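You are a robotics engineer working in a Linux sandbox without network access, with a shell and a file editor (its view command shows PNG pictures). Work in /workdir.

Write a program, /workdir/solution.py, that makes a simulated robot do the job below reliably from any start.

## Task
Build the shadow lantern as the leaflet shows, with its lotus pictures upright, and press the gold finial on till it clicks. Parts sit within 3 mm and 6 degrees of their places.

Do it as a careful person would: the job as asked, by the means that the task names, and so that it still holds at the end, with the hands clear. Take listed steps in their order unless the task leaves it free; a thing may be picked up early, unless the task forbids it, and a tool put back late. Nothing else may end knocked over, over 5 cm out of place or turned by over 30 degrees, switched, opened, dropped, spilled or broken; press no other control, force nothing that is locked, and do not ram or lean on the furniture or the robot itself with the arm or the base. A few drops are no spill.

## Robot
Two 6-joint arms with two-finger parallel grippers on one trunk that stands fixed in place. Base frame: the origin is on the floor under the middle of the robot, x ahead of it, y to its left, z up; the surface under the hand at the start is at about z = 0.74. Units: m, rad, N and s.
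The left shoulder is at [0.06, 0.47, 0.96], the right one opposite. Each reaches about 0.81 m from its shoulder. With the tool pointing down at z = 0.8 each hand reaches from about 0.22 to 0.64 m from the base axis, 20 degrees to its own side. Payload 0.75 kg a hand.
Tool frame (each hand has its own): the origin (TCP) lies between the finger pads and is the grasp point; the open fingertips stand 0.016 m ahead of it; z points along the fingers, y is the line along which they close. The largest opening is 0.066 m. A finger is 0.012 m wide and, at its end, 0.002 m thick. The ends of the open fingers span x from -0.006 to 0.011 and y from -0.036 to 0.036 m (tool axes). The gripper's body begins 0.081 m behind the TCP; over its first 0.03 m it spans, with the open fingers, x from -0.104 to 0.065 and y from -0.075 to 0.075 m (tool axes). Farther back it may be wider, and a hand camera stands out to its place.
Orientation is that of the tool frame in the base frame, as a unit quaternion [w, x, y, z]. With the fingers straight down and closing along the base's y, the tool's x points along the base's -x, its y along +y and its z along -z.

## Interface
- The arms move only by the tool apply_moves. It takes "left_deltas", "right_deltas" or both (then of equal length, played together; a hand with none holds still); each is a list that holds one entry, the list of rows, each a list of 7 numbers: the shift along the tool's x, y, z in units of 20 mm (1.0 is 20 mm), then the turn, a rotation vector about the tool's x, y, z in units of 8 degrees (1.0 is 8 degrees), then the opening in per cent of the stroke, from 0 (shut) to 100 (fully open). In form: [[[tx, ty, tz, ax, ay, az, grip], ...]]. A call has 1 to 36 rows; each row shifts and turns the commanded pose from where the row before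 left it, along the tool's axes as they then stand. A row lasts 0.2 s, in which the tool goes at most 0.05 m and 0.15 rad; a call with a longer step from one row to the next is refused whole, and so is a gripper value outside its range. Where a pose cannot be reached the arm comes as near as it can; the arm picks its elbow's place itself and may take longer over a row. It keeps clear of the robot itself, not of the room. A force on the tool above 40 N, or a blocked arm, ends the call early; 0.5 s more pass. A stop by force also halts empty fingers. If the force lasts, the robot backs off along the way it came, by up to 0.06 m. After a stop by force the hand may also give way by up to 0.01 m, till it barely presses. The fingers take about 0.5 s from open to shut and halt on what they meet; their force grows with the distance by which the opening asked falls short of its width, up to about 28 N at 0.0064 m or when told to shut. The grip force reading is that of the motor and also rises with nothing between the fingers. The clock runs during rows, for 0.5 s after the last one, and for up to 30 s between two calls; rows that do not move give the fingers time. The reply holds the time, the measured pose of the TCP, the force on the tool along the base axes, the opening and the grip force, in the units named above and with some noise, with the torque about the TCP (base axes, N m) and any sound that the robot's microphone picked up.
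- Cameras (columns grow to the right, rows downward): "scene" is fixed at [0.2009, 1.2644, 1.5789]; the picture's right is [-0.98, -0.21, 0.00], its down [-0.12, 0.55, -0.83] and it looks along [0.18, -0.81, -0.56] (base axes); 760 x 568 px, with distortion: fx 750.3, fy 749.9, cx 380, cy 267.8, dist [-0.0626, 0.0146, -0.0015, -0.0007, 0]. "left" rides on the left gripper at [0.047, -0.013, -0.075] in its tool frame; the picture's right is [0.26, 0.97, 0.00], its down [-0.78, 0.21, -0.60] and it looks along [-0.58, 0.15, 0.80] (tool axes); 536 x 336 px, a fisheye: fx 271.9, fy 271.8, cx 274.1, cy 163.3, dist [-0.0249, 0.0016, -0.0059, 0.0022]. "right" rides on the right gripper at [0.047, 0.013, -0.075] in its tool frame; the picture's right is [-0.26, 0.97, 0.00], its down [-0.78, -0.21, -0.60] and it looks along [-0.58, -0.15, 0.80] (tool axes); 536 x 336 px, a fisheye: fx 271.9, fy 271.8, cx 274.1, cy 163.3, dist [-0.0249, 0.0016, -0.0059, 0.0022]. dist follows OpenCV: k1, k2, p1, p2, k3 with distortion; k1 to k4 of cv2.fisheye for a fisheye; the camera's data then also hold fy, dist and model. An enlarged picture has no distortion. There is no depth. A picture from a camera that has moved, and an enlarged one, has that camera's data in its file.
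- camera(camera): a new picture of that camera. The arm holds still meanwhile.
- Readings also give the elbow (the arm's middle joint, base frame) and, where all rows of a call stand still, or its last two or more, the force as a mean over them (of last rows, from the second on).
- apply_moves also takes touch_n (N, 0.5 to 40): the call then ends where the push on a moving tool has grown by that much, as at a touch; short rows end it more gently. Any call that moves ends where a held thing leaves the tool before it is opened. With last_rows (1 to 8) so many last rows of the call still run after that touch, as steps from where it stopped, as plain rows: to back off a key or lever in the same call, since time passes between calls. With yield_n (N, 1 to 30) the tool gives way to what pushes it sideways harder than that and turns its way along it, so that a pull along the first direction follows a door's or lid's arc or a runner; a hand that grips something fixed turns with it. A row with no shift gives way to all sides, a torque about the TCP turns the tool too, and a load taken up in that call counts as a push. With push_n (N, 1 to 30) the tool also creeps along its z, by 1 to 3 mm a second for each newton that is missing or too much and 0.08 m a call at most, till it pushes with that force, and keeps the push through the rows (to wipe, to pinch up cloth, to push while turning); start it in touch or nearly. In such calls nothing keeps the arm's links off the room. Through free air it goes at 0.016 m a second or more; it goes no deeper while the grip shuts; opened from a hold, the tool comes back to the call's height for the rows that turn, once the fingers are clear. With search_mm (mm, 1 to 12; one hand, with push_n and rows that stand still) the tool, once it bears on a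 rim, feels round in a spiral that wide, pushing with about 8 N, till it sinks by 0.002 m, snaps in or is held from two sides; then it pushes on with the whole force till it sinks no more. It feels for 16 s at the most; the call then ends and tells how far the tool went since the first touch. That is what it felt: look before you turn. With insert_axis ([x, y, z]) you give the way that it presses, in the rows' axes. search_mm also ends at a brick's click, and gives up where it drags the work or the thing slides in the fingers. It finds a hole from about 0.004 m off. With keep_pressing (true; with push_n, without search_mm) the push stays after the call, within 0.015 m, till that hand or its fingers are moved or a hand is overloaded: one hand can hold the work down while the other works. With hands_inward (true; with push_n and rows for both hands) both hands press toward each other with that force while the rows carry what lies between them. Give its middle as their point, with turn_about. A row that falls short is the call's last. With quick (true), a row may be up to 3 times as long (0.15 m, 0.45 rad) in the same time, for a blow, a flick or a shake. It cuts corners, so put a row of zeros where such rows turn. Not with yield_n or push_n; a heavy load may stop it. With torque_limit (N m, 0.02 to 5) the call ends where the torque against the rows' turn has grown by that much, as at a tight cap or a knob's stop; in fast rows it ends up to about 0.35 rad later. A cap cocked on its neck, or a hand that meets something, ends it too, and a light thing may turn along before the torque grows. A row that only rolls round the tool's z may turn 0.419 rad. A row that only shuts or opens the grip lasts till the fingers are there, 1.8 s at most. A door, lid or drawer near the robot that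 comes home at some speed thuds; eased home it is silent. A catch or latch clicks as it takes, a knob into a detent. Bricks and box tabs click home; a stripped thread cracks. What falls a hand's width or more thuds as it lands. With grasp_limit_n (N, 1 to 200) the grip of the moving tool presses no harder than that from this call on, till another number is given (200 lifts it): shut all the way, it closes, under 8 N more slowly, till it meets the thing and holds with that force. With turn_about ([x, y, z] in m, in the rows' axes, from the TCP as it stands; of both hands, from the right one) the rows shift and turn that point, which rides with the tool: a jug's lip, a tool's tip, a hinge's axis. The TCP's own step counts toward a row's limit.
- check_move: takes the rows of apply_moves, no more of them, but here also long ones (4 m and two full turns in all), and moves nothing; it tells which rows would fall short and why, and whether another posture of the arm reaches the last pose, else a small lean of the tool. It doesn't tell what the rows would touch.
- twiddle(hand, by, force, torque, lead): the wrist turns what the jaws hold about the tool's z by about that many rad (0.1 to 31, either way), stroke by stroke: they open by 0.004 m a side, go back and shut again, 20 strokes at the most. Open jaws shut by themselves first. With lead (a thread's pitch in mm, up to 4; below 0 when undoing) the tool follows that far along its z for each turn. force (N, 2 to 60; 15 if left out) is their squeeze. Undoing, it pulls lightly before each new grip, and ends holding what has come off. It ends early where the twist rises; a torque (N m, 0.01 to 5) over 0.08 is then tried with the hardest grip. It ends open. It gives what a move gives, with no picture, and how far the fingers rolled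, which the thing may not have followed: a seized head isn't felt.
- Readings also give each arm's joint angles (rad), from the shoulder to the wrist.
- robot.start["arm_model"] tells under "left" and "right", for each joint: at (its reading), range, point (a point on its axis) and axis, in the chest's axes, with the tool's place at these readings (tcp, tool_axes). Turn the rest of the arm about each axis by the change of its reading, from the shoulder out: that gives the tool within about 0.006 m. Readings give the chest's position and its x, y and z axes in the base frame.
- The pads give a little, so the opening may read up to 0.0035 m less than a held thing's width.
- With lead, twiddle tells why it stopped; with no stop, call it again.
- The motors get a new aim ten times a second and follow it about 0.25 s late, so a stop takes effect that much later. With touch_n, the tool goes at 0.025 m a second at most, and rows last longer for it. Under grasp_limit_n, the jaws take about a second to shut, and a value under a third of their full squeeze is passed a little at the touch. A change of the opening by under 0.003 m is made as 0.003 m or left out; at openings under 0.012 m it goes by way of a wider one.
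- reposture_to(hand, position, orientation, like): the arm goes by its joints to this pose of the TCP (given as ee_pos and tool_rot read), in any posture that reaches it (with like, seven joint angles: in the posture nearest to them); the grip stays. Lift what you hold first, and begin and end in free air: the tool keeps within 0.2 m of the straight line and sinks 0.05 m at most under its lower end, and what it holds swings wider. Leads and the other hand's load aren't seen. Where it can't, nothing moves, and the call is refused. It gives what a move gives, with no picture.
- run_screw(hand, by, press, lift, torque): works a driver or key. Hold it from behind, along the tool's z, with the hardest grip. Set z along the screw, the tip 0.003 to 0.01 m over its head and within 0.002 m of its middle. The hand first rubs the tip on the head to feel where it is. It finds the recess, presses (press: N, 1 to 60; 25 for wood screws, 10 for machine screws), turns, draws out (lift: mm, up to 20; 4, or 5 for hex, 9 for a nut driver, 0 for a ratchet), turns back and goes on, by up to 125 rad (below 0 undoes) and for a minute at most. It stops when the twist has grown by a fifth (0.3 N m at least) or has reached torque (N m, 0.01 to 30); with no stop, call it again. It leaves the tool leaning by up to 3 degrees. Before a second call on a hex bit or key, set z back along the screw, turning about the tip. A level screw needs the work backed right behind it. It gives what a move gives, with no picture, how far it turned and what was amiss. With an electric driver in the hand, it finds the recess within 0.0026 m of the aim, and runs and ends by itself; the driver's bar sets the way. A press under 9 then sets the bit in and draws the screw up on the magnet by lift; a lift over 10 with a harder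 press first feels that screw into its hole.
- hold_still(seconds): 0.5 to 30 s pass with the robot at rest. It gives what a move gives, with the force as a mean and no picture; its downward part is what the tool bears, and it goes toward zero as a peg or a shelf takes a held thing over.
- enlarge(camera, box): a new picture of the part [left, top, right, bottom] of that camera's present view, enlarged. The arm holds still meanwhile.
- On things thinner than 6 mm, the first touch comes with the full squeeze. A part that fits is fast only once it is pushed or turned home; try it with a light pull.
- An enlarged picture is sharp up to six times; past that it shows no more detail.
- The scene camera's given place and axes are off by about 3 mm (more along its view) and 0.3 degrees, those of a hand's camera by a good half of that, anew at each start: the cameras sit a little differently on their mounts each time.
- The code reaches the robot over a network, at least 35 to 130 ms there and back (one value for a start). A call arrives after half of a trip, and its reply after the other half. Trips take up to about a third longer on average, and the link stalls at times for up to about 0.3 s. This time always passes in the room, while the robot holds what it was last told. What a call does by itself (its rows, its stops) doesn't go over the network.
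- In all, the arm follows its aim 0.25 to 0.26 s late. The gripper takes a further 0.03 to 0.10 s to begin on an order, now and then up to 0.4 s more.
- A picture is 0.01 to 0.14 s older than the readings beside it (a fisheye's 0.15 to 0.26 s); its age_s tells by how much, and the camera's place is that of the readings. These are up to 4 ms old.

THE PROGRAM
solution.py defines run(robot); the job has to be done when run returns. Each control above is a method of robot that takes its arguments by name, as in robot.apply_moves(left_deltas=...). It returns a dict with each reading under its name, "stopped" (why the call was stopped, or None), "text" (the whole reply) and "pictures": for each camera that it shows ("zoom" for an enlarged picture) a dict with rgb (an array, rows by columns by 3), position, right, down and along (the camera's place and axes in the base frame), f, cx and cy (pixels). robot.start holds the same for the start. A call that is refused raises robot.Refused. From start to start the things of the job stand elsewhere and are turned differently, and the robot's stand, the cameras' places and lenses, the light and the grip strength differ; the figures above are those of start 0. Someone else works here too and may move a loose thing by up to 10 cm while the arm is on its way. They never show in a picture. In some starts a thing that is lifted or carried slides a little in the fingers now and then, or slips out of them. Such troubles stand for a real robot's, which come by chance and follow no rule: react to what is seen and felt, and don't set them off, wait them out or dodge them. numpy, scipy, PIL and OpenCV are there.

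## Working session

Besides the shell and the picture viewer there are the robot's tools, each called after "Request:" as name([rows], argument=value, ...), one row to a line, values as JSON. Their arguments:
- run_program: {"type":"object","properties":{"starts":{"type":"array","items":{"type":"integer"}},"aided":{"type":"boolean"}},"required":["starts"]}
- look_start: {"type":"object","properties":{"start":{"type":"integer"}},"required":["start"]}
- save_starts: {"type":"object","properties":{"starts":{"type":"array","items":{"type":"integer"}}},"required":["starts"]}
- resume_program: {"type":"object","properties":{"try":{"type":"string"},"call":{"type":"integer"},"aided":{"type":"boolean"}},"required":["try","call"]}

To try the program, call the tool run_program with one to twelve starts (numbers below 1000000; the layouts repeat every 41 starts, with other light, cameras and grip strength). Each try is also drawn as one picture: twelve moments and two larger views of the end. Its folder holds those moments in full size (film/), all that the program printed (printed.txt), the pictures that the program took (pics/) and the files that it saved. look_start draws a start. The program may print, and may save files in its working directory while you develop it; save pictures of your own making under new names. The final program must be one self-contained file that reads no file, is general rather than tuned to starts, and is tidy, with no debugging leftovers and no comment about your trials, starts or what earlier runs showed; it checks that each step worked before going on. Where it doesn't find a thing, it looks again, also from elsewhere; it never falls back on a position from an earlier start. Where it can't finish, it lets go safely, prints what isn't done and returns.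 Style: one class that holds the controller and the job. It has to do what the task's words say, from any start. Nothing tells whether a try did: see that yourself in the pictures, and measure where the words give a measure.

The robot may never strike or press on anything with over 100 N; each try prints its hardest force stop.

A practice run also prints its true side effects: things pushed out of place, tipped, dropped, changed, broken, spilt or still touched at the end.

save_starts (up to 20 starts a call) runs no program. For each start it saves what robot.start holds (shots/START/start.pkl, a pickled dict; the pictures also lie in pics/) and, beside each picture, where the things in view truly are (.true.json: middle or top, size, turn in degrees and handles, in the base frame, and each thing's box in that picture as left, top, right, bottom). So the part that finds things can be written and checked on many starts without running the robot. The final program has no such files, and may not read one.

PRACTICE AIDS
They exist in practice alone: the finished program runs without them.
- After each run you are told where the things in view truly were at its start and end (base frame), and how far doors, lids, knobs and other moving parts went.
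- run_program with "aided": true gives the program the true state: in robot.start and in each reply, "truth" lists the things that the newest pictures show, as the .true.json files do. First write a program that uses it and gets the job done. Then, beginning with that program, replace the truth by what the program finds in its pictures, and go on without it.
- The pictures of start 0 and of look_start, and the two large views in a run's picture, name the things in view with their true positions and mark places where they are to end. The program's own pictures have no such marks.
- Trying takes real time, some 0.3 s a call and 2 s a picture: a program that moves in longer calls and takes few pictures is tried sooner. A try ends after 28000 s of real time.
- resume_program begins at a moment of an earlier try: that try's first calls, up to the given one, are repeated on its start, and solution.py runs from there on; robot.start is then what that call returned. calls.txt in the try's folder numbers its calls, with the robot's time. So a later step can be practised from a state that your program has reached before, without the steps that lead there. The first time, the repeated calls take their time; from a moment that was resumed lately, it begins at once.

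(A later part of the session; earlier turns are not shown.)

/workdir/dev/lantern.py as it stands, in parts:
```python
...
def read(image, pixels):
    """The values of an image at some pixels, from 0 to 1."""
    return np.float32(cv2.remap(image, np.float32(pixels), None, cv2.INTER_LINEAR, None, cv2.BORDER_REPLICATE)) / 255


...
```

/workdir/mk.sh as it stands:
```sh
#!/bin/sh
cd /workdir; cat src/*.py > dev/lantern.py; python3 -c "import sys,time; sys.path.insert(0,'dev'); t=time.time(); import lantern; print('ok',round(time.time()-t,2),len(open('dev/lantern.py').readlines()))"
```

```bash
cd /workdir/tmp; cat t2.py; cat fake.py | head -80
```

```text
from fake import *
def diag(b,part,seat):
    tools=(world(part)@part.kind.turns)[:,None]@part.kind.grasps; K=len(part.kind.grasps)
    print('  ',part.name,(middle(part)*1e3).round(),'axis',part.pose[:3,2].round(2).tolist(),'near',[(t.name,round(clearance(part.shape,part.pose[None],[t],.1)[0]*1e3)) for t in b.things if t is not part and clearance(part.shape,part.pose[None],[t],.1)[0]<.07])
    for arm in b.arms:
        c=b.hold_costs(arm,part,world(part),tools); e=b.seating(arm,part,part.kind.grasps,seat)[0]
        flat=tools.reshape(-1,4,4); ok=np.isfinite(strain(solve(arm,flat))); hand=gripper(part.kind.thickness,opening(part.kind.thickness,3))
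        g=clearance(hand,flat,b.obstacles(part),.012)
        print('    ',arm.name,'reach',ok.sum(),'clear',(g>MM).sum(),'both',(ok&(g>MM)).sum(),'best gap %.1f'%(g[ok].max(initial=-1)*1e3),'pick',c.min(0).round(1).tolist() if K<20 else np.isfinite(c).sum(),'seat',e.round(1).tolist() if K<20 else np.isfinite(e).sum())
def pp(o,s,part,seat):
    try: return o(s,part,seat)
    except RuntimeError: diag(s,part,seat); raise
w('plan_pick',pp)
def vant(o,s,*a,**k): return False
B.look_round=lambda s,*a:[0]; B.sight_load=lambda *a:True
def reach(o,s,arm,q): s.follow(arm,[q])
w('reach',reach)
from multiprocessing import Pool
for h,s in Pool(2).imap(one,[int(k) for k in sys.argv[1:]] or list(TR)):
    t=' '.join(s).split('|')[1:]; print(h,*[x.replace('  ',' ') for x in t if any(y[1:2] in('t','T') or y[:3] in('HIT','LIM') or (y[0] in 'LR' and float(y.lstrip('LRht'))>4) for y in x.split()[1:])],sep='|',flush=True)
from off import *
import traceback
TR=pickle.load(open('/workdir/tmp/truths.pkl','rb'))
B=LanternBuilder
def setup(k):
    b=builder(); T=TR[k]; P=list(b.parts); b.things=[]; b.keep_out=LOOSE_THINGS
    for t in T:
        R=turn(Z,np.radians(t['yaw']))@turn(X,np.radians(t['tilt'])); n=t['name']
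        def put(x): x.pose=shift(*t['centre'])@R@shift(*-x.shape.centre); b.things.append(x)
        if n=='lantern base': put(b.base); b.base.pose[2,3]=TABLE
        elif 'board' in n:
            x=body(n[8:],BOARD,shift(*t['centre'][:2],TABLE)@R); b.things+=[x,body(n[8:13]+' rack',POST_RACK if 'post' in n else PANEL_RACK,parent=x)]; x.found=x.pose
        elif 'leaflet' not in n:
            p=[p for p in P if p.name[:-2] in n]
            if p: put(p[0]); P.remove(p[0])
    for p in b.parts:
        if p.shape is PANEL and p not in P: attach(p,([x for x in b.things if x.name=='panel board']+[None])[0])
    for p in P: b.parts.remove(p); b.seats.remove([s for s in b.seats if s.kind is p.kind][0])
    b.things.append(body('leaflet',LEAFLET,shift(b.base.pose[0,3]+.255,b.base.pose[1,3],TABLE)@turn(Z,-np.pi/2)))
    for a in b.arms: a.joints=a.wish=a.aim=HOME; a.pose=forward(a,HOME); a.width=.066; a.push=0
    b.reply={'text':'click'}; b.rows=0; b.say=[]
    return b
def follow(s,arm,path,pause=1,**o):
    s.rows+=len(path)+pause+2.5
    if len(path)>1:
        Q=np.array(path); _,fore,tool=links(arm,Q); ign=[arm]+[p for p in s.parts if p.parent is None and p is s.cur]+([s.cur] if s.cur.parent in s.arms else [])
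        g=clearance(s.bodies(arm)[2].shape,tool,s.obstacles(*ign)+s.bodies(s.other(arm))).min()
        if g<0.0005: s.say.append('HIT%.0f(%s)'%(g*1e3,sys._getframe(2).f_code.co_name))
        if not np.isfinite(strain(Q)).all(): s.say.append('LIMIT(%s)'%sys._getframe(2).f_code.co_name)
    if len(path): arm.joints=arm.wish=arm.aim=np.array(path[-1]); arm.pose=forward(arm,arm.joints)
    arm.width=arm.grip*OPEN*MM/100 if arm.grip else span(s.cur.kind,inverse(world(s.cur))@arm.pose)*MM
B.follow=follow; B.snap=lambda s,a,p:Record(name='v'); B.locate=lambda *a,**k:1; L.fit=lambda *a,**k:0; L.agreement=lambda *a:1; B.still_there=lambda *a:True; B.press=lambda s,*a:setattr(s,'clicked',True); B.fit_load=lambda *a:True
L.turn_over_if_wrong=lambda *a:False
def w(n,f):
    o=getattr(B,n)
    def g(s,*a,**k): return f(o,s,*a,**k)
    setattr(B,n,g)
def pick(o,s,part,*a): s.cur=part; s.say.append('| '+part.name[:5]); return o(s,part,*a)
w('pick',pick)
def draw(o,s,part,*a): s.cur=part; s.say.append('| draw DT9'); return o(s,part,*a)
w('draw_board',draw); B.relocate=lambda *a:0
def plan(o,s,part,seat,starts):
    r=o(s,part,seat,starts)
    if len(starts)==1 or 1: s.say.append('%s%s%.1f'%(r.arm.name[0].upper(),'' if r.seat is seat else 'h' if r.seat is None else 't',r.cost)) if len(starts)>1 or part.parent else 0
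    return r
w('plan',plan)
def van(o,s,*a,**k):
    r=o(s,*a,**k)
    if not r: s.say.append('NOVIEW')
    return r
w('vantage',van)
def rec(o,s): raise LookupError(str(sys.exc_info()[1]))
w('recover',rec); L.print=lambda *a:0
def one(k):
    t=time.process_time(); b=setup(k); ok='ok'
    try: b.build()
    except LookupError as e: ok='FAIL '+str(e)
    except Exception: ok=traceback.format_exc()[-330:]
    return '%d %s %.0fs cpu%.0f'%(k,ok,b.rows*.2,time.process_time()-t),b.say
if __name__=='__main__':
    from multiprocessing import Pool
    ks=[int(a) for a in sys.argv[2:]] or list(TR)
    for h,s in Pool(2).imap(one,ks):
        print(h,' '.join(s if sys.argv[1]=='v' else [x for x in s if x[:3] in('HIT','LIM','NOV')]+(s[-4:] if 'ok' not in h else [])),flush=True)
```

```bash
cd /workdir/tmp; cat off.py | head -30; time OMP_NUM_THREADS=1 timeout 560 python3 t2.py 2>&1 | cut -c1-220
```

```text
import sys,glob,pickle,time; sys.path.insert(0,'/workdir/dev')
from lantern import *
import lantern as L
np.set_printoptions(precision=1,suppress=True,linewidth=220)
ST=pickle.load(open('/workdir/shots/0/start.pkl','rb'))
WB=[1]
def load(d,i,b):
    m=pickle.load(open('%s/v/%03d.pkl'%(d,i),'rb')); rgb=cv2.imread('%s/v/%03d.png'%(d,i))[...,::-1]
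    for a in b.arms:
        a.__dict__.update(m['arms'][a.name]); a.pose=forward(a,a.joints); a.wish=a.joints
    arm=b.arms[m['arm']=='right']; f='%s/pics/000_%s.png'%(d,arm.name); arm.gains=white_balance(cv2.imread(f)[...,::-1])**WB[0] if glob.glob(f) else 1.0
    b.robot=Record(enlarge=lambda **k:{'pictures':{'zoom':dict(m,rgb=rgb)}})
    v=b.enlarge(arm,0,0,1); v.pose=m['pose']; v.name='v%d'%i; v.meta=m; return v
def builder(): return LanternBuilder(Record(start=ST))
def truth(d):
    t=pickle.load(open(d+'/sight.pkl','rb')); b=[x for x in t[3] if x['name']=='lantern base'][0]
    Bt=shift(*b['centre'][:2],TABLE)@turn(Z,np.radians(b['yaw'])); M=t[2]@inverse(Bt)
    if M[0,0]<0: M=t[2]@turn(Z,np.pi)@inverse(Bt)
    out=[dict(x,at=apply(M,np.array(x['centre']))[0]) for x in t[3]]
    return t[2],out
def overlay(v,things,scene,reach=MM,scale=1):
    im=cv2.resize(v.image[...,::-1].copy(),None,fx=scale,fy=scale,interpolation=cv2.INTER_CUBIC)
    for e in matches([v],things,scene,reach):
        ok=(e.weights>.3)&(np.abs(e.offsets)<np.maximum(1,.4*MM*e.scale))
        for p,o,t in zip(e.pixels,ok,e.telling): cv2.circle(im,tuple(np.round(((p+.5)*scale-.5)*8).astype(int).tolist()),8,((0,255,0) if o else (255,0,255)) if t else ((255,255,0) if o else (128,0,128)),-1,cv2.LINE_AA,3)
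    return im
def grid(ims,cols,out='/workdir/tmp/m.png',size=None):
    if size: ims=[cv2.resize(i,(size,size),interpolation=cv2.INTER_AREA) for i in ims]
    ims=ims+[ims[0]*0]*(-len(ims)%cols); cv2.imwrite(out,np.vstack([np.hstack(ims[i:i+cols]) for i in range(0,len(ims),cols)]))

0 ok 487s cpu6
1 ok 479s cpu11
2 ok 475s cpu4
3 ok 500s cpu12
4 ok 522s cpu11| finia Lt5.5 Lt3.8 
5 ok 492s cpu6
6 ok 513s cpu11| tea l Rt3.4 Rt3.2 
7  "/workdir/dev/lantern.py", line 1423, in via_table
    spots = self.free_spots(part, (0, 90) if may_lie else [0])
  File "/workdir/dev/lantern.py", line 1410, in free_spots
    edge = min(apply(board.found, BOARD.corners)[:, X].min() for board in self.things if board.shape is BOARD)
ValueError: min() iterable argument is empty
 30s cpu1
8 ok 498s cpu5
9 ok 473s cpu5
10 ok 533s cpu16| tea l Rt3.4 Rt3.3 | tea l L4.7 L4.2 
11 ok 503s cpu16| tea l Rt5.3 Rt7.4 | tea l Rt5.3 R4.1 | finia L5.0 L1.1
12 ok 528s cpu19| tea l Lt7.7 Lt5.3 | tea l Rt6.6 Rt5.8 
13 ok 503s cpu12| tea l Lt5.0 Lt4.6 
14 ok 520s cpu13| finia Rt4.3 Rt3.6 
15 ok 531s cpu10| tea l R5.0 R4.4 | draw DT9 | tea l Rt6.1 Rt5.0 
16 ok 514s cpu10| tea l Lt6.1 Lt5.7 | panel R4.1 R2.9 
17 ok 535s cpu18| tea l Rt7.4 Rt7.2 | tea l L5.0 L3.2 
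18 ok 530s cpu10| draw DT9 | tea l Rt4.0 Rt3.4 
19 ok 522s cpu15| finia Lt7.1 Lt4.0 
20 ok 505s cpu10| finia Lt5.8 Lt4.6 
21 ok 504s cpu10| finia Lt5.7 Lt4.7 
22 ok 490s cpu6
23 ok 541s cpu15| tea l Rt6.1 Rt5.0 | finia Lt8.2 Lt5.9 
24 ok 490s cpu11
25 ok 491s cpu6
26 ok 532s cpu11| tea l Rt4.2 Rt5.3 
28 ok 472s cpu3| panel R4.3 R3.3 
29 ok 496s cpu6
real	2m33.266s
user	4m46.328s
sys	0m2.665s
```

```bash
cd /workdir; sed -n 1270,1480p dev/lantern.py
```

```text
    def spots(self, views, cue, count):
        return patches(views, *cue, [thing for thing in self.things if thing.shape is not BOARD], count)

    def find(self, part, views):
        """Examines the spots where the views suggest a loose part; takes it into the scene if it is there."""
        spots = [(rank, x, y, cue[2]) for cue in part.kind.cues
                 for rank, (x, y, _) in enumerate(self.spots(views, cue, 3))]
        for _, x, y, size in sorted(spots, key=lambda spot: spot[0]):
            poses = [resting(part.shape, stance, x, y, self.floor) for stance in part.kind.stances]
            if self.examine(part, poses, 0.012 + size / 5):
                self.things.append(part)
                return True
        return False

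    def find_board(self, views, kind, rack_shape, slots):
        """Looks for the board whose rack holds the parts of a kind."""
        board = body(kind + " board", BOARD)
        parts = [part for part in self.parts if part.kind is KINDS[kind]]
        group = [board, body(kind + " rack", rack_shape, parent=board), *parts]
        for part, slot in zip(parts, slots):
            part.pose, part.parent = shift(*np.array([*slot, 10]) * MM), board
        results = []
        for x, y, _ in self.spots(views, (WOOD, 0.01, 0.24), 3):
            board.pose = shift(x, y, TABLE) @ turn(Z, -np.pi / 2)
            if self.floor(board.pose[None, :3, 3])[0] == TABLE:
                near = showing(views, board, self.things, 8)
                score = self.locate(near, group, yawed(board.pose, -20, 20, 4), 0.07, spread(10, 2, 0.2, 3), 1)
                results.append((score, board.pose))
        score, board.pose = max(results, key=lambda result: result[0], default=(0, None))
        if score > 0.45:
            board.found = board.pose
            self.things += group

    def find_leaflet(self, views):
        leaflet = body("leaflet", LEAFLET, shift(0.7, self.base.pose[Y, 3], TABLE) @ turn(Z, -np.pi / 2))
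        near = showing(views, leaflet, self.things, 8)
        self.locate(near, [leaflet], yawed(leaflet.pose, -24, 24, 6), 0.16, spread(20, 2, 0.3, 5))
        score = self.locate(near, [leaflet], [leaflet.pose], 0.03, spread(10, 2, 0.5, 3))
        if score > 0.3:
            self.things.append(leaflet)

    def relocate(self, thing):
        """Finds the base or a board anew, with what stands in it, in case it has been moved."""
        arm = min(self.arms, key=lambda arm: (arm.load is not None, length(arm.shoulder - middle(thing))))
        group = [thing] + [other for other in self.things if other.parent is thing]
        before, frame = thing.pose, around(middle(thing), thing.shape.radius + 0.1)
        self.park(self.other(arm))
        for _ in range(2):
            views = self.look_round(arm, around(middle(thing), 0.1), frame, 0.36, (0, 50), 2, group)
            self.locate(views, group, [before, *yawed(before, -30, 30, 5)], 0.11, spread(20, 0.01, 0.001, 5))
            if self.locate(views, group, [thing.pose], 0.02, spread(5, 0.01, 0.001, 3)) > 0.45:
                return
            thing.pose = before

    def take_stock(self):
        """Finds the leaflet, the boards and all parts, looking at the table from new sides while some are missing."""
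        views = []
        for _ in range(4):
            views = self.overview() + views[:20]
            known = [thing.name for thing in self.things]
            if "leaflet" not in known:
                self.find_leaflet(views)
            for kind, rack, slots in ("post", POST_RACK, POST_SLOTS), ("panel", PANEL_RACK, PANEL_SLOTS):
                if kind + " board" not in known:
                    self.find_board(views, kind, rack, slots)
            if sum(thing.shape is BOARD or thing.shape is LEAFLET for thing in self.things) == 3:
                self.keep_out = LOOSE_THINGS
                missing = [part for part in self.parts if part not in self.things]
                if all([self.find(part, views) for part in sorted(missing, key=lambda part: -part.shape.radius)]):
                    return
        raise LookupError("not everything was found on the table")

    # Planning. Costs are infinite where a thing cannot be done.

    def hold_costs(self, arm, part, pose, tools, mouth=0.0, extra=()):
        """The cost of holding a part that is at a pose with the tool at each of some poses, reached from above.
        Poses like those of attempts that have just failed cost more."""
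        flat = tools.reshape(-1, 4, 4)
        lifts = np.outer([0, 0.1, 0.4, 1], headroom(flat, part.shape, pose, mouth))
        postures = solve(arm, np.vstack([shift(z=lifts) @ flat, above(flat, 0.85 * lifts[2:])]))
        costs = strain(postures).max(0) + np.ptp(postures[..., 3], axis=0) ** 2 + 0.4 * (1 + flat[:, Z, Z])
        costs += 5 * np.abs(flat[:, Z, Y])
        costs[(costs > 8) | (np.abs(flat[:, Z, Y]) > 0.92)] = np.inf
        usable = np.isfinite(costs)
        _, fore, tool = links(arm, postures[:, usable].reshape(-1, 6))
        thickness = span(part.kind, inverse(pose) @ flat[0])
        hand, obstacles = gripper(thickness, opening(thickness, 3)), [*self.obstacles(part), *extra]
        gaps = np.minimum(clearance(hand, tool, obstacles, 0.012), clearance(FOREARM, fore, obstacles) - 0.015)
        gaps = np.minimum(gaps.reshape(6, -1).min(0), leeway(arm, hand, postures[0, usable]) + 2 * MM)
        costs[usable] += np.where(gaps > MM, 3 * ramp(gaps, 0.012, 0) ** 3, np.inf)
        for attempt in self.attempts:
            costs += 1.5 * ramp(length(difference(flat, attempt) * [10, 10, 10, 1, 1, 1]), 0.6, 0.2)
        return costs.reshape(tools.shape[:-2])

    def widest(self, arm, part, tool):
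        """The opening that leaves the most slack round a part without coming too near to anything else."""
        widths = [opening(span(part.kind, inverse(world(part)) @ tool), slack) for slack in (8, 7, 6, 5, 4, 3)]
        gaps = [min(clearance(fingers(width, width), tool[None], self.obstacles(part), 3 * MM),
                    leeway(arm, fingers(width, width), solve(arm, tool[None]))) for width in widths]
        return widths[np.argmax(np.round(gaps, 4))]

    def seating(self, arm, part, holds, seat):
        """For each hold, the least cost of putting the part on a seat, and the pose of the tool as it lets go."""
        drops = np.array(part.kind.drops) * MM
        poses = shift(z=drops) @ world(seat)
        tools = (poses[:, None] @ part.kind.turns)[:, :, None] @ holds
        costs = np.vstack([self.hold_costs(arm, part, poses[k], tools[k], seat.mouth - drop) + 0.4 * k
                           for k, drop in enumerate(drops)])
        return costs.min(0), np.concatenate(tools)[costs.argmin(0), range(len(holds))]

    def via_hand(self, giver, part, holds, costs, seat):
        """The best way to pass a part to the other hand in the air, if need be only for that hand to pass it on."""
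        taker, kind = self.other(giver), part.kind
        ends = np.minimum(self.seating(taker, part, kind.grasps, seat)[0], 20 if kind.slender else 8)
        takes = (kind.turns[:, None] @ kind.grasps).reshape(-1, 4, 4)
        backs = shift(z=np.array([0, -0.025, -0.05]))
        approaches = takes @ backs[:, None]
        taking = strain(solve(taker, MEETINGS[:, None, None] @ approaches)).max(1) + np.tile(ends, len(kind.turns))
        obstacles = LOOSE_THINGS + self.obstacles(part)
        taking[clearance(part.shape, MEETINGS, obstacles) < 0.025] = np.inf
        hand, ways = gripper(kind.thickness, opening(kind.thickness, 8)), []
        for k in [k for k in np.argsort(costs)[:25] if np.isfinite(costs[k])]:
            gaps = clearance(hand, approaches.reshape(-1, 4, 4), [body("giver", hand, holds[k])]).reshape(3, -1).min(0)
            giving = strain(solve(giver, MEETINGS[:, None] @ holds[k] @ backs)).max(1)
            totals = costs[k] + giving[:, None] + taking + np.where(gaps > 0.01, -30 * gaps, np.inf)
            ways += [(totals[m].min(), k, m, totals[m].argmin()) for m in np.argsort(totals.min(1))[:10]]
        for cost, k, m, t in [way for way in sorted(ways)[:60] if np.isfinite(way[0])]:
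            _, fore, tool = links(giver, solve(giver, MEETINGS[[m]] @ holds[k]))
            _, other_fore, other_tool = links(taker, solve(taker, MEETINGS[[m]] @ takes[t]))
            gaps = [clearance(hand, tool, obstacles + [body("taker", FOREARM, other_fore[0])]),
                    clearance(hand, other_tool, obstacles + [body("giver", FOREARM, fore[0])]),
                    clearance(FOREARM, np.vstack([fore, other_fore]), obstacles)]
            if np.hstack(gaps).min() > 0.025:
                return Record(cost=cost + 2, arm=giver, hold=k, seat=None, tool=tool[0], take=takes[t])
        return Record(cost=np.inf)

    def free_spots(self, part, tilts):
        """Poses in which a part can rest at these tilts on a flat, free piece of the table or of a board. The table
        is known to reach as near to the robot as the boards did at first."""
        edge = min(apply(board.found, BOARD.corners)[:, X].min() for board in self.things if board.shape is BOARD)
        places = product(np.arange(max(edge + 0.025, 0.26), 0.56, 0.04), np.arange(-0.3, 0.42, 0.04))
        poses = np.array([resting(part.shape, rotation, x, y, self.floor) for x, y in places
                          if np.ptp(self.floor(around([x, y, 0], min(part.shape.radius, 0.05)))) == 0
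                          for rotation in stances(tilts)]).reshape(-1, 4, 4)
        others = [thing for thing in self.things if thing is not part and thing.shape is not BOARD]
        gaps = clearance(part.shape, poses, others, 0.04)
        return poses[gaps > (0.035 if (gaps > 0.035).sum() > 5 else 0.015)]

    def via_table(self, giver, part, holds, costs, seat):
        """The best way to put a part down on the table and take it anew. It may be laid on its side if it is small or
        is held from its lower end."""
        kind, may_lie = part.kind, part.shape.radius < 0.03 or (part.shape is DRUM and holds[:, Z, Z].max() > -0.1)
        spots = self.free_spots(part, (0, 90) if may_lie else [0])
        later = [] if seat.ready else [body("lantern", LANTERN, self.base.pose)]

        def rough(arm, grasps, costs):
            usable = np.isfinite(costs)
            tools = spots[:, None, None] @ (kind.turns[::2, None] @ grasps[usable])
            slopes = 1 + tools[..., Z, Z] + 20 * ramp(tools[..., Z, Z], -0.6, 0)
            return (strain(solve(arm, tools)) + slopes + costs[usable]).min((1, 2), initial=np.inf)

        ends = [(arm, self.seating(arm, part, kind.grasps, seat)[0]) for arm in self.arms]
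        guesses = rough(giver, holds, costs) + np.min([rough(arm, kind.grasps, end) for arm, end in ends], axis=0)
        guesses += 3 * ramp(clearance(part.shape, spots, later, 0.12), 0.12, 0.05)
        ways = [Record(cost=np.inf)]
        while len(ways) < (9 if min(way.cost for way in ways) < np.inf else 40) and np.isfinite(guesses).any():
            spot = spots[guesses.argmin()]
            guesses[(length((spots - spot)[:, :3, 3]) < 0.06) & (length((spots - spot)[:, :3, Z]) < 0.7)] = np.inf
            stand = Record(name="stand", pose=spot, parent=None, mouth=0.0)
            firsts, tools = self.seating(giver, part, holds, stand)
            retakes = spot @ kind.turns[:, None] @ kind.grasps
            second = min((self.hold_costs(arm, part, spot, retakes, 0, later) + end).min() for arm, end in ends)
            k = (costs + firsts).argmin()
            ways.append(Record(cost=costs[k] + firsts[k] + second + 2, arm=giver, hold=k, seat=stand, tool=tools[k]))
        return min(ways, key=lambda way: way.cost)

    def plan(self, part, seat, starts):
        """The best way to a seat from some starts, each an arm with holds on the part and their costs."""
        ways = [Record(cost=np.inf)]
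        for arm, holds, costs in starts if seat.ready else ():
            ends, tools = self.seating(arm, part, holds, seat)
            k = (costs + ends).argmin()
            ways.append(Record(cost=costs[k] + ends[k], arm=arm, hold=k, seat=seat, tool=tools[k]))
        starts = [start for start in starts if np.isfinite(start[2]).any()]
        relays = [(self.via_hand, 4.5)] if part.kind.slender else [(self.via_table, 4.5), (self.via_hand, 100)]
        for relay, too_dear in relays[:1 + seat.ready]:
            if min(way.cost for way in ways) > too_dear:
                ways += [relay(arm, part, holds, costs, seat) for arm, holds, costs in starts]
        best = min(ways, key=lambda way: way.cost)
        if not np.isfinite(best.cost):
            raise RuntimeError(f"there is no way to bring the {part.name} to its place")
        return best

    def way_out(self, part):
        """How far a part has to rise to be clear of all that stands close round it."""
        rises = np.arange(0, 0.15, 0.01)
        gaps = clearance(part.shape, shift(z=rises) @ world(part), self.obstacles(part))
        return rises[gaps < 4 * MM].max(initial=0)

    def pick_options(self, part, extra=()):
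        """The holds on a resting part, the poses of the tool for them, and what they cost with each arm."""
        options = []
        for holds in part.kind.grasps, *part.kind.makeshifts:
            tools = (world(part) @ part.kind.turns)[:, None] @ holds
            costs = np.array([self.hold_costs(arm, part, world(part), tools, self.way_out(part), extra)
                              for arm in self.arms])
            options.insert(0, Record(holds=holds, tools=tools, costs=costs))
            if costs.min() < 2.5:
                break
        return min(options, key=lambda option: option.costs.min())
```

```bash
cd /workdir; sed -n 1480,1861p dev/lantern.py
```

```text
        return min(options, key=lambda option: option.costs.min())

    def plan_pick(self, part, seat):
        """The arm and the pose of its tool with which to pick up a part."""
        options = self.pick_options(part)
        starts = [(arm, options.holds, costs.min(0)) for arm, costs in zip(self.arms, options.costs)]
        way = self.plan(part, seat, starts)
        return way.arm, options.tools[options.costs[self.arms.index(way.arm), :, way.hold].argmin(), way.hold]

    def will_be_hemmed_in(self, part):
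        """Whether the finished lantern would make it much harder to pick up a part."""
        now, later = (self.pick_options(part, extra).costs.min()
                      for extra in ([], [body("lantern", LANTERN, self.base.pose)]))
        return later > max(now + 0.5, 2)

    def is_screened(self, part, board, stretch):
        """Whether a part is hard to get at, but would be easy if a board were nearer by a stretch that is free."""
        now, before = self.pick_options(part).costs.min(), board.pose
        if now < 2.2 or stretch < 0.015:
            return False
        others = [thing for thing in self.things if not rides_on(thing, board)] + [PLATFORM]
        board.pose = before @ shift(y=-stretch)
        later = self.pick_options(part).costs.min()
        gaps = clearance(BOARD, np.array([before, board.pose]), others, 0.015)
        board.pose = before
        return later < now - 1 and gaps[1] > gaps[0] - 3 * MM

    # Handling the parts.

    def forget(self, part):
        """Notes that a part is no longer where it was thought to be."""
        attach(part, None)
        if part in self.things:
            self.things.remove(part)

    def search(self, part):
        """Finds a lost part: in its rack, near the place where it was last, or anywhere on the table."""
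        if part.parent is not None:
            self.relocate(part.parent)
            if self.examine(part, leaning(part.pose), 0.012):
                return
        centre = np.append(middle(part)[:2], TABLE)
        self.keep_out = LOOSE_THINGS + [body("trace", part.shape, world(part))] * (part in self.things)
        self.forget(part)
        arm = self.nearest(centre)
        self.park(self.other(arm))
        views = self.look_round(arm, around(centre, 0.08), around(centre, 0.17), 0.33, (0, 35), 3, [])
        if not self.find(part, views):
            self.take_stock()
        self.keep_out = LOOSE_THINGS

    def still_there(self, arm, part):
        """A last look at a part from just above it."""
        view = self.snap(arm, outline(part, 0.01))
        return (edge_points(view, part, self.things).telling.sum() < 60
                or self.locate([view], [part], [part.pose], 0.003, spread(0.7, 0.3, 0.3, 0.5)) > 0.25)

    def take_hold(self, arm, part, tool):
        """Comes down on a resting part and grips it; returns the pose of the tool and the free one above it."""
        self.attempts.append(tool)
        hold = inverse(world(part)) @ tool
        top = shift(z=headroom(tool, part.shape, world(part), self.way_out(part))) @ tool
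        self.park(self.other(arm))
        self.reach(arm, solve(arm, top))
        self.open_fingers(arm, self.widest(arm, part, tool))
        self.glide(arm, above(tool, clear_of(tool, outline(part)[:, Z].max() + 0.01)), 0.015, pause=3)
        if not self.still_there(arm, part):
            raise RuntimeError(f"the {part.name} has been moved")
        tool = world(part) @ hold
        self.settle(arm, above(tool, clear_of(tool, outline(part)[:, Z].max())), arm.pose)
        self.glide(arm, above(tool, 0.01), pause=0)
        self.settle(arm, tool, above(tool, 0.01))
        self.grip(arm, part)
        return tool, top

    def pick(self, part, seat):
        """Picks up a resting part by a grasp that suits the rest of its way."""
        arm, tool = self.plan_pick(part, seat)
        tool, top = self.take_hold(arm, part, tool)
        self.glide(arm, shift(z=0.02) @ tool, pause=0)
        self.glide(arm, top, 0.015, pause=0)

    def draw_board(self, panel, stretch):
        """Slides the panel board nearer by a stretch, holding it by one of its panels."""
        board, slot = panel.parent, panel.pose
        if not self.examine(panel, leaning(slot), 0.009):
            raise RuntimeError(f"the {panel.name} is not in its rack")
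        options = self.pick_options(panel)
        side, *index = np.unravel_index(options.costs.argmin(), options.costs.shape)
        arm, pull = self.arms[side], shift(*-stretch * board.pose[:3, Y])
        tool, top = self.take_hold(arm, panel, options.tools[tuple(index)])
        try:
            self.glide(arm, shift(*-0.01 * board.pose[:3, Y]) @ pull @ tool, 0.003, pause=3)
            self.glide(arm, pull @ tool, pause=2)
        finally:
            self.release(arm)
            board.pose, panel.pose, panel.parent = pull @ board.pose, slot, board
        self.glide(arm, pull @ top, 0.015)
        self.relocate(board)

    def make_room(self, part):
        """Draws the panel board a little nearer if its panels bar the way to a part behind them."""
        panels = [panel for panel in self.parts if panel.shape is PANEL and panel.parent not in (None, self.base)]
        if panels and part not in panels and length(middle(part) - middle(panels[0].parent)) < 0.35:
            board = panels[0].parent
            stretch = 0.032 - length((board.pose - board.found)[:3, 3])
            riders = [thing for thing in self.parts if thing.parent is None and thing is not part
                      and outside(BOARD, apply(inverse(board.pose), middle(thing) * [1, 1, 0] + [0, 0, 0.745])) < 0.02]
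            for rider in riders:
                attach(rider, board)
            try:
                if self.is_screened(part, board, stretch):
                    self.draw_board(min(panels, key=lambda panel: length(middle(panel) - middle(part))
                                        + 0.05 * self.pick_options(panel).costs.min()), stretch)
            finally:
                for rider in riders:
                    attach(rider, None)

    def fit_load(self, views, part, carriers, enough):
        """Fits a load, which may have slid in the fingers, and what carries its seat to some views, the last of
        them from the hand that holds it; tells whether they were seen clearly enough."""
        before = [(node, node.pose) for node in [part, *carriers]]
        free = [(part, np.array([3 * MM, MM, 3 * MM, 1.5 * DEGREE, 4 * DEGREE, 1.5 * DEGREE]))]
        for carrier in carriers[:1]:
            free.append((carrier, spread(2, 0.01, 0.001, 1.5) if carrier is self.base else spread(1.5, 0.7, 0.4, 1.5)))
            self.locate(views, carriers, [carrier.pose, *yawed(carrier.pose, -3, 3, 6)], 0.008, free[1][1])
            fit(views[:-1], carriers, [(view, spread(1, 1, 0.2, 0.2)) for view in views[:-1]], self.things)
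        for most, radius in (20, 0.012), (100, 0.03):
            pivots = turn(Y, np.array(sorted(range(-most, most + 1, 4), key=abs)) * DEGREE)
            if self.locate(views, [part], pivots @ before[0][1], radius, free[0][1], 4) > 0.6:
                break
        free += [(view, spread(1, 1, 0.2, 0.2)) for view in views[:-1]] + [(views[-1], spread(0.3, 0.3, 0.08, 0.08))]
        fit(views, [part, *carriers], free, self.things, (2 * MM, 1.2 * MM, 0.8 * MM, 0.8 * MM))
        if all(agreement(views, things, self.things) > enough for things in ([part], carriers) if things):
            return True
        for node, pose in before:
            node.pose = pose
        return False

    def sight_load(self, arm, seat, count, enough=0.45):
        """Looks at the load and its seat with both hands, the free one from so many new sides."""
        part, watcher = arm.load, self.other(arm)
        carriers = [seat.parent] if seat and seat.parent else []
        carriers += [thing for thing in self.things if thing.shape is POST and thing.parent in carriers]
        focus = np.vstack([outline(part), outline(part)[::2]])
        if carriers:
            mouth = apply(shift(z=seat.mouth) @ world(seat), around(np.zeros(3), min(part.shape.radius, 0.055)))
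            ground = apply(world(carriers[0]), around(np.array([0, 0, 0.028]), 0.04 + 0.4 * part.shape.radius))
            focus = np.vstack([focus, mouth, mouth, ground])
        frame = np.vstack([focus + 0.012 * side for side in np.vstack([np.eye(3), -np.eye(3)])])
        views = self.look_round(watcher, focus, frame, 0.12 + 0.7 * np.ptp(focus, axis=0).max(), (45, 85), count,
                                [part, *carriers], arm.pose[:3, Y])
        views = [*(views or [self.snap(watcher, frame)]), self.snap(arm, frame)]
        seen = self.fit_load(views, part, carriers, enough)
        if seen and turn_over_if_wrong(views, part, self.things):
            raise RuntimeError(f"the {part.name} is held the wrong way round")
        return seen

    def hand_over(self, giver, way):
        """Passes the load to the other hand in the air."""
        part, taker = giver.load, self.other(giver)
        self.park(taker)
        self.reach(giver, solve(giver, way.tool))
        if not self.sight_load(giver, None, 2):
            raise RuntimeError(f"the {part.name} was not seen clearly")
        self.reach(taker, solve(taker, world(part) @ way.take @ shift(z=-0.05)))
        self.open_fingers(taker, opening(part.kind.thickness, 8))
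        self.glide(taker, world(part) @ way.take @ shift(z=-0.012), 0.01, pause=0)
        self.settle(taker, world(part) @ way.take, world(part) @ way.take @ shift(z=-0.012))
        self.grip(taker, part)
        self.release(giver)
        self.glide(giver, giver.pose @ shift(z=-0.05), 0.01, pause=0)
        self.park(giver)

    def place(self, arm, way):
        """Puts the load on a seat and lets go of it. It has to be seen entering the seat; from then on the seat
        guides it, and it is only drawn back if it is felt or seen to stick."""
        part, seat = arm.load, way.seat
        spot = inverse(world(seat)) @ way.tool @ part.pose
        drop = spot[Z, 3] if seat.parent else 0
        spot[:3, 3] = 0

        def tool(height=0.0):
            return shift(z=height) @ world(seat) @ spot @ inverse(part.pose)

        def looks_right(height, guided, count):
            held, goal = part.pose, shift(z=height) @ world(seat) @ spot
            seen = self.sight_load(arm, seat, count, 0.25)
            miss, part.pose = world(part) - goal, held
            if guided:
                return miss[Z, 3] < 8 * MM
            return seen and length(miss[:2, 3]) < 3.5 * MM and miss[Z, 3] < 4 * MM and length(miss[:, Z]) < 4 * DEGREE

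        def goes_down(height, step, guided):
            arrived = self.lower(arm, tool(height), step)
            return self.clicked or arrived and any(looks_right(height, guided, count) for count in (0, 2))

        self.clicked = False
        self.attempts.append(way.tool)
        lift = headroom(tool(), part.shape, world(seat), seat.mouth)
        self.park(self.other(arm))
        self.reach(arm, solve(arm, tool(lift)))
        arm.reserved = solve(arm, tool(np.array([0, lift / 2, lift])))
        clicks = part.shape is FINIAL and seat.parent
        stages = [(max(drop + bool(clicks) * 4 * MM, seat.mouth - 0.028), 0.006, False)]
        stages += [(drop, 0.012, True)] * (seat.mouth > 0.03)
        for _ in range(5):
            hover = tool(seat.mouth + 0.017)
            self.glide(arm, hover, 0.008)
            if not self.sight_load(arm, seat, 2):
                raise RuntimeError(f"the {part.name} was not seen clearly")
            if length(difference(tool(seat.mouth + 0.017), hover) / spread(6, 6, 4, 4)) < 1:
                foot = apply(part.pose, np.outer([-0.7, 0.7], [part.shape.high[X], 0, 0]))
                self.settle(arm, tool(seat.mouth + 0.005), tool(seat.mouth + 0.017), foot, 2)
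                if all(goes_down(*stage) for stage in stages):
                    break
        else:
            raise RuntimeError(f"the {part.name} does not go into its place")
        if clicks:
            self.press(arm, tool())
        top = tool(lift)
        self.release(arm)
        part.pose = world(seat) @ spot
        self.glide(arm, shift(z=0.02) @ forward(arm, arm.wish), pause=0)
        self.glide(arm, top, 0.015, pause=2)
        arm.reserved = []

    def press(self, arm, tool):
        """Presses the load straight down, harder and harder, till it clicks."""
        goal = solve(arm, tool)
        for force in range(4, 33, 4):
            if not self.clicked:
                self.follow(arm, [goal + yielding(arm, goal, arm.load.pose[:3, 3], np.array([0, 0, -force]))], pause=2)
        self.follow(arm, [goal], pause=2)
        if not self.clicked:
            raise RuntimeError(f"the {arm.load.name} does not click")

    def check_seat(self, part, seat):
        """Looks whether a part sits in its place, from new sides if in doubt, and makes it a piece of the lantern."""
        part.pose, part.parent = seat.pose, seat.parent
        if part not in self.things:
            self.things.append(part)
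        frame, centre = outline(part, 0.04), shift(*part.shape.centre)
        poses = shift(z=np.array([0, 5, 10, 15, 24, 40]) * MM) @ seat.pose
        for enough in 0.7, 0.45:
            part.pose = seat.pose
            if enough > 0.5:
                views = [self.snap(arm, frame) for arm in self.arms]
            else:
                arm = self.nearest(middle(part))
                self.park(self.other(arm))
                views = self.look_round(arm, outline(part), frame, 0.17 + part.shape.radius, (25, 70), 3, [part],
                                        world(part)[:3, Y] if part.shape is PANEL else None)
            fit(views, [seat.parent], [(view, spread(1.5, 1.5, 0.3, 0.3)) for view in views], self.things)
            score = self.locate(views, [part], poses, 0.006, spread(1.5, 2.5, 2, 2), len(poses))
            miss = difference(part.pose @ centre, seat.pose @ centre)
            if score > enough and length(miss[:3]) < 3 * MM and length(miss[3:5]) < 5 * DEGREE:
                part.pose, seat.part = part.pose if part.shape is ROOF else seat.pose, part
                return True
        attach(part, None)
        return False

    def lift_clear(self, arm):
        """Lifts the hand till it is clear of all things."""
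        arm.reserved = []
        self.follow(arm, [], pause=3)
        if not arm.load and not arm.grip:
            self.open_fingers(arm, opening(arm.width / MM, 6))
        postures = solve(arm, shift(z=np.arange(0, 0.16, 0.01)) @ forward(arm, arm.wish))
        postures = postures[np.isfinite(strain(postures))]
        if len(postures):
            self.follow(arm, postures[:np.minimum(self.room(arm, postures), 0.02).argmax() + 1])
        if not arm.in_step:
            self.synchronise(arm)

    def recover(self):
        """After a mishap, lifts both hands clear and looks where the base is."""
        for arm in self.arms:
            self.lift_clear(arm)
        self.relocate(self.base)

    def advance(self, part, seat):
        """Takes a part one step nearer to its seat; tells whether it has arrived."""
        if part.parent not in self.arms:
            over_seat = seat.ready and length((middle(part) - middle(seat))[:2]) < 0.02
            if over_seat and (self.clicked or part.shape is not FINIAL) and self.check_seat(part, seat):
                return True
            if part not in self.things or not self.examine(part, leaning(part.pose), 0.009):
                self.search(part)
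            self.make_room(part)
            self.pick(part, seat)
        arm = part.parent
        way = self.plan(part, seat, [(arm, inverse(part.pose)[None], np.zeros(1))])
        if way.seat is None:
            self.hand_over(arm, way)
        else:
            self.place(arm, way)
        return not seat.ready

    def install(self, seat):
        """Brings a part to a seat, going on from the state of things after each mishap."""
        placed = [other.part for other in self.seats]
        part = min((part for part in self.parts if part.kind is seat.kind and part not in placed),
                   key=lambda part: length(middle(part) - self.nearest(middle(part)).shoulder))
        troubled = False
        for _ in range(12):
            try:
                if troubled:
                    self.recover()
                troubled = False
                if self.advance(part, seat):
                    return
            except RuntimeError as mishap:
                print(f"Trying again, since {mishap}.")
                troubled = True
        raise LookupError(f"the {part.name} could not be put in its place")

    def inspect_posts(self):
        """Makes sure that no post has left its hole while the panels went in."""
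        for seat in self.seats:
            if seat.name == "post" and not any(self.check_seat(seat.part, seat) for _ in range(3)):
                seat.part = None
                raise LookupError("a post has left its hole and cannot get back past the panels")

    def build(self):
        """Fills the seats in the leaflet's order; of equal ones, that farthest from the arms comes first."""
        def rank(seat):
            point = world(seat)[:3, 3]
            return list(KINDS).index(seat.name), -length(point - self.nearest(point).shoulder)

        roof, top = self.seats[-2:]
        for seat in sorted(self.seats, key=rank):
            if seat.name == "post" and self.will_be_hemmed_in(self.parts[-1]):
                self.install(top)
            if seat is roof:
                self.inspect_posts()
            if seat is top and not top.ready:
                top.parent, top.pose, top.ready = roof.part, inverse(roof.pose) @ top.pose, True
            if not seat.part:
                self.install(seat)

    def put_aside(self, arm):
        """Sets the load down on the nearest free spot that the arm can reach, upright if it can, or else on whatever
        lies below it."""
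        part = arm.load
        spots = self.free_spots(part, (0, 90, 180))
        for spot in spots[np.argsort(length(spots[:, :3, 3] - middle(part)) - spots[:, Z, Z])]:
            costs, tools = self.seating(arm, part, inverse(part.pose)[None], Record(pose=spot, parent=None, mouth=0.0))
            if np.isfinite(costs[0]) and self.travel(arm, solve(arm, shift(z=0.1) @ tools[0])):
                break
        top, corners = arm.pose, apply(world(part), part.shape.corners)
        self.lower(arm, shift(z=(self.floor(corners) - corners[:, Z]).max()) @ top, 0.015)
        self.release(arm)
        self.glide(arm, top, 0.015)

    def withdraw(self):
        """Empties both hands and takes them clear of the work."""
        for arm in self.arms:
            try:
                self.lift_clear(arm)
                if arm.load:
                    self.put_aside(arm)
                self.park(arm)
            except (RuntimeError, self.robot.Refused) as mishap:
                print(f"The {arm.name} hand stays where it is, since {mishap}.")

    def run(self):
        try:
            for arm in self.arms:
                self.synchronise(arm)
            self.calibrate()
            self.take_stock()
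            self.build()
        except (LookupError, RuntimeError, self.robot.Refused) as failure:
            print(f"Giving up, since {failure}.")
        self.withdraw()
        missing = [seat.name for seat in self.seats if not seat.part]
        print("Not in place: " + ", ".join(missing) + "." if missing else "The lantern is built.")


def run(robot):
    LanternBuilder(robot).run()
```

```bash
cd /workdir; ./mk.sh; cp dev/lantern.py solution.py; mkdir -p backup/057; cp -r src solution.py backup/057/; python3 -c "import ast;t=ast.parse(open('solution.py').read());print([n.name for n in ast.walk(t) if isinstance(n,ast.ClassDef)])"; awk 'length>120' solution.py | wc -l; grep -n "open(\|pickle\|truth" solution.py | head; ls runs | tail -3
```

```text
ok 0.6 1861
['LanternBuilder']
0
055_start937
055_start939
056_start937
```

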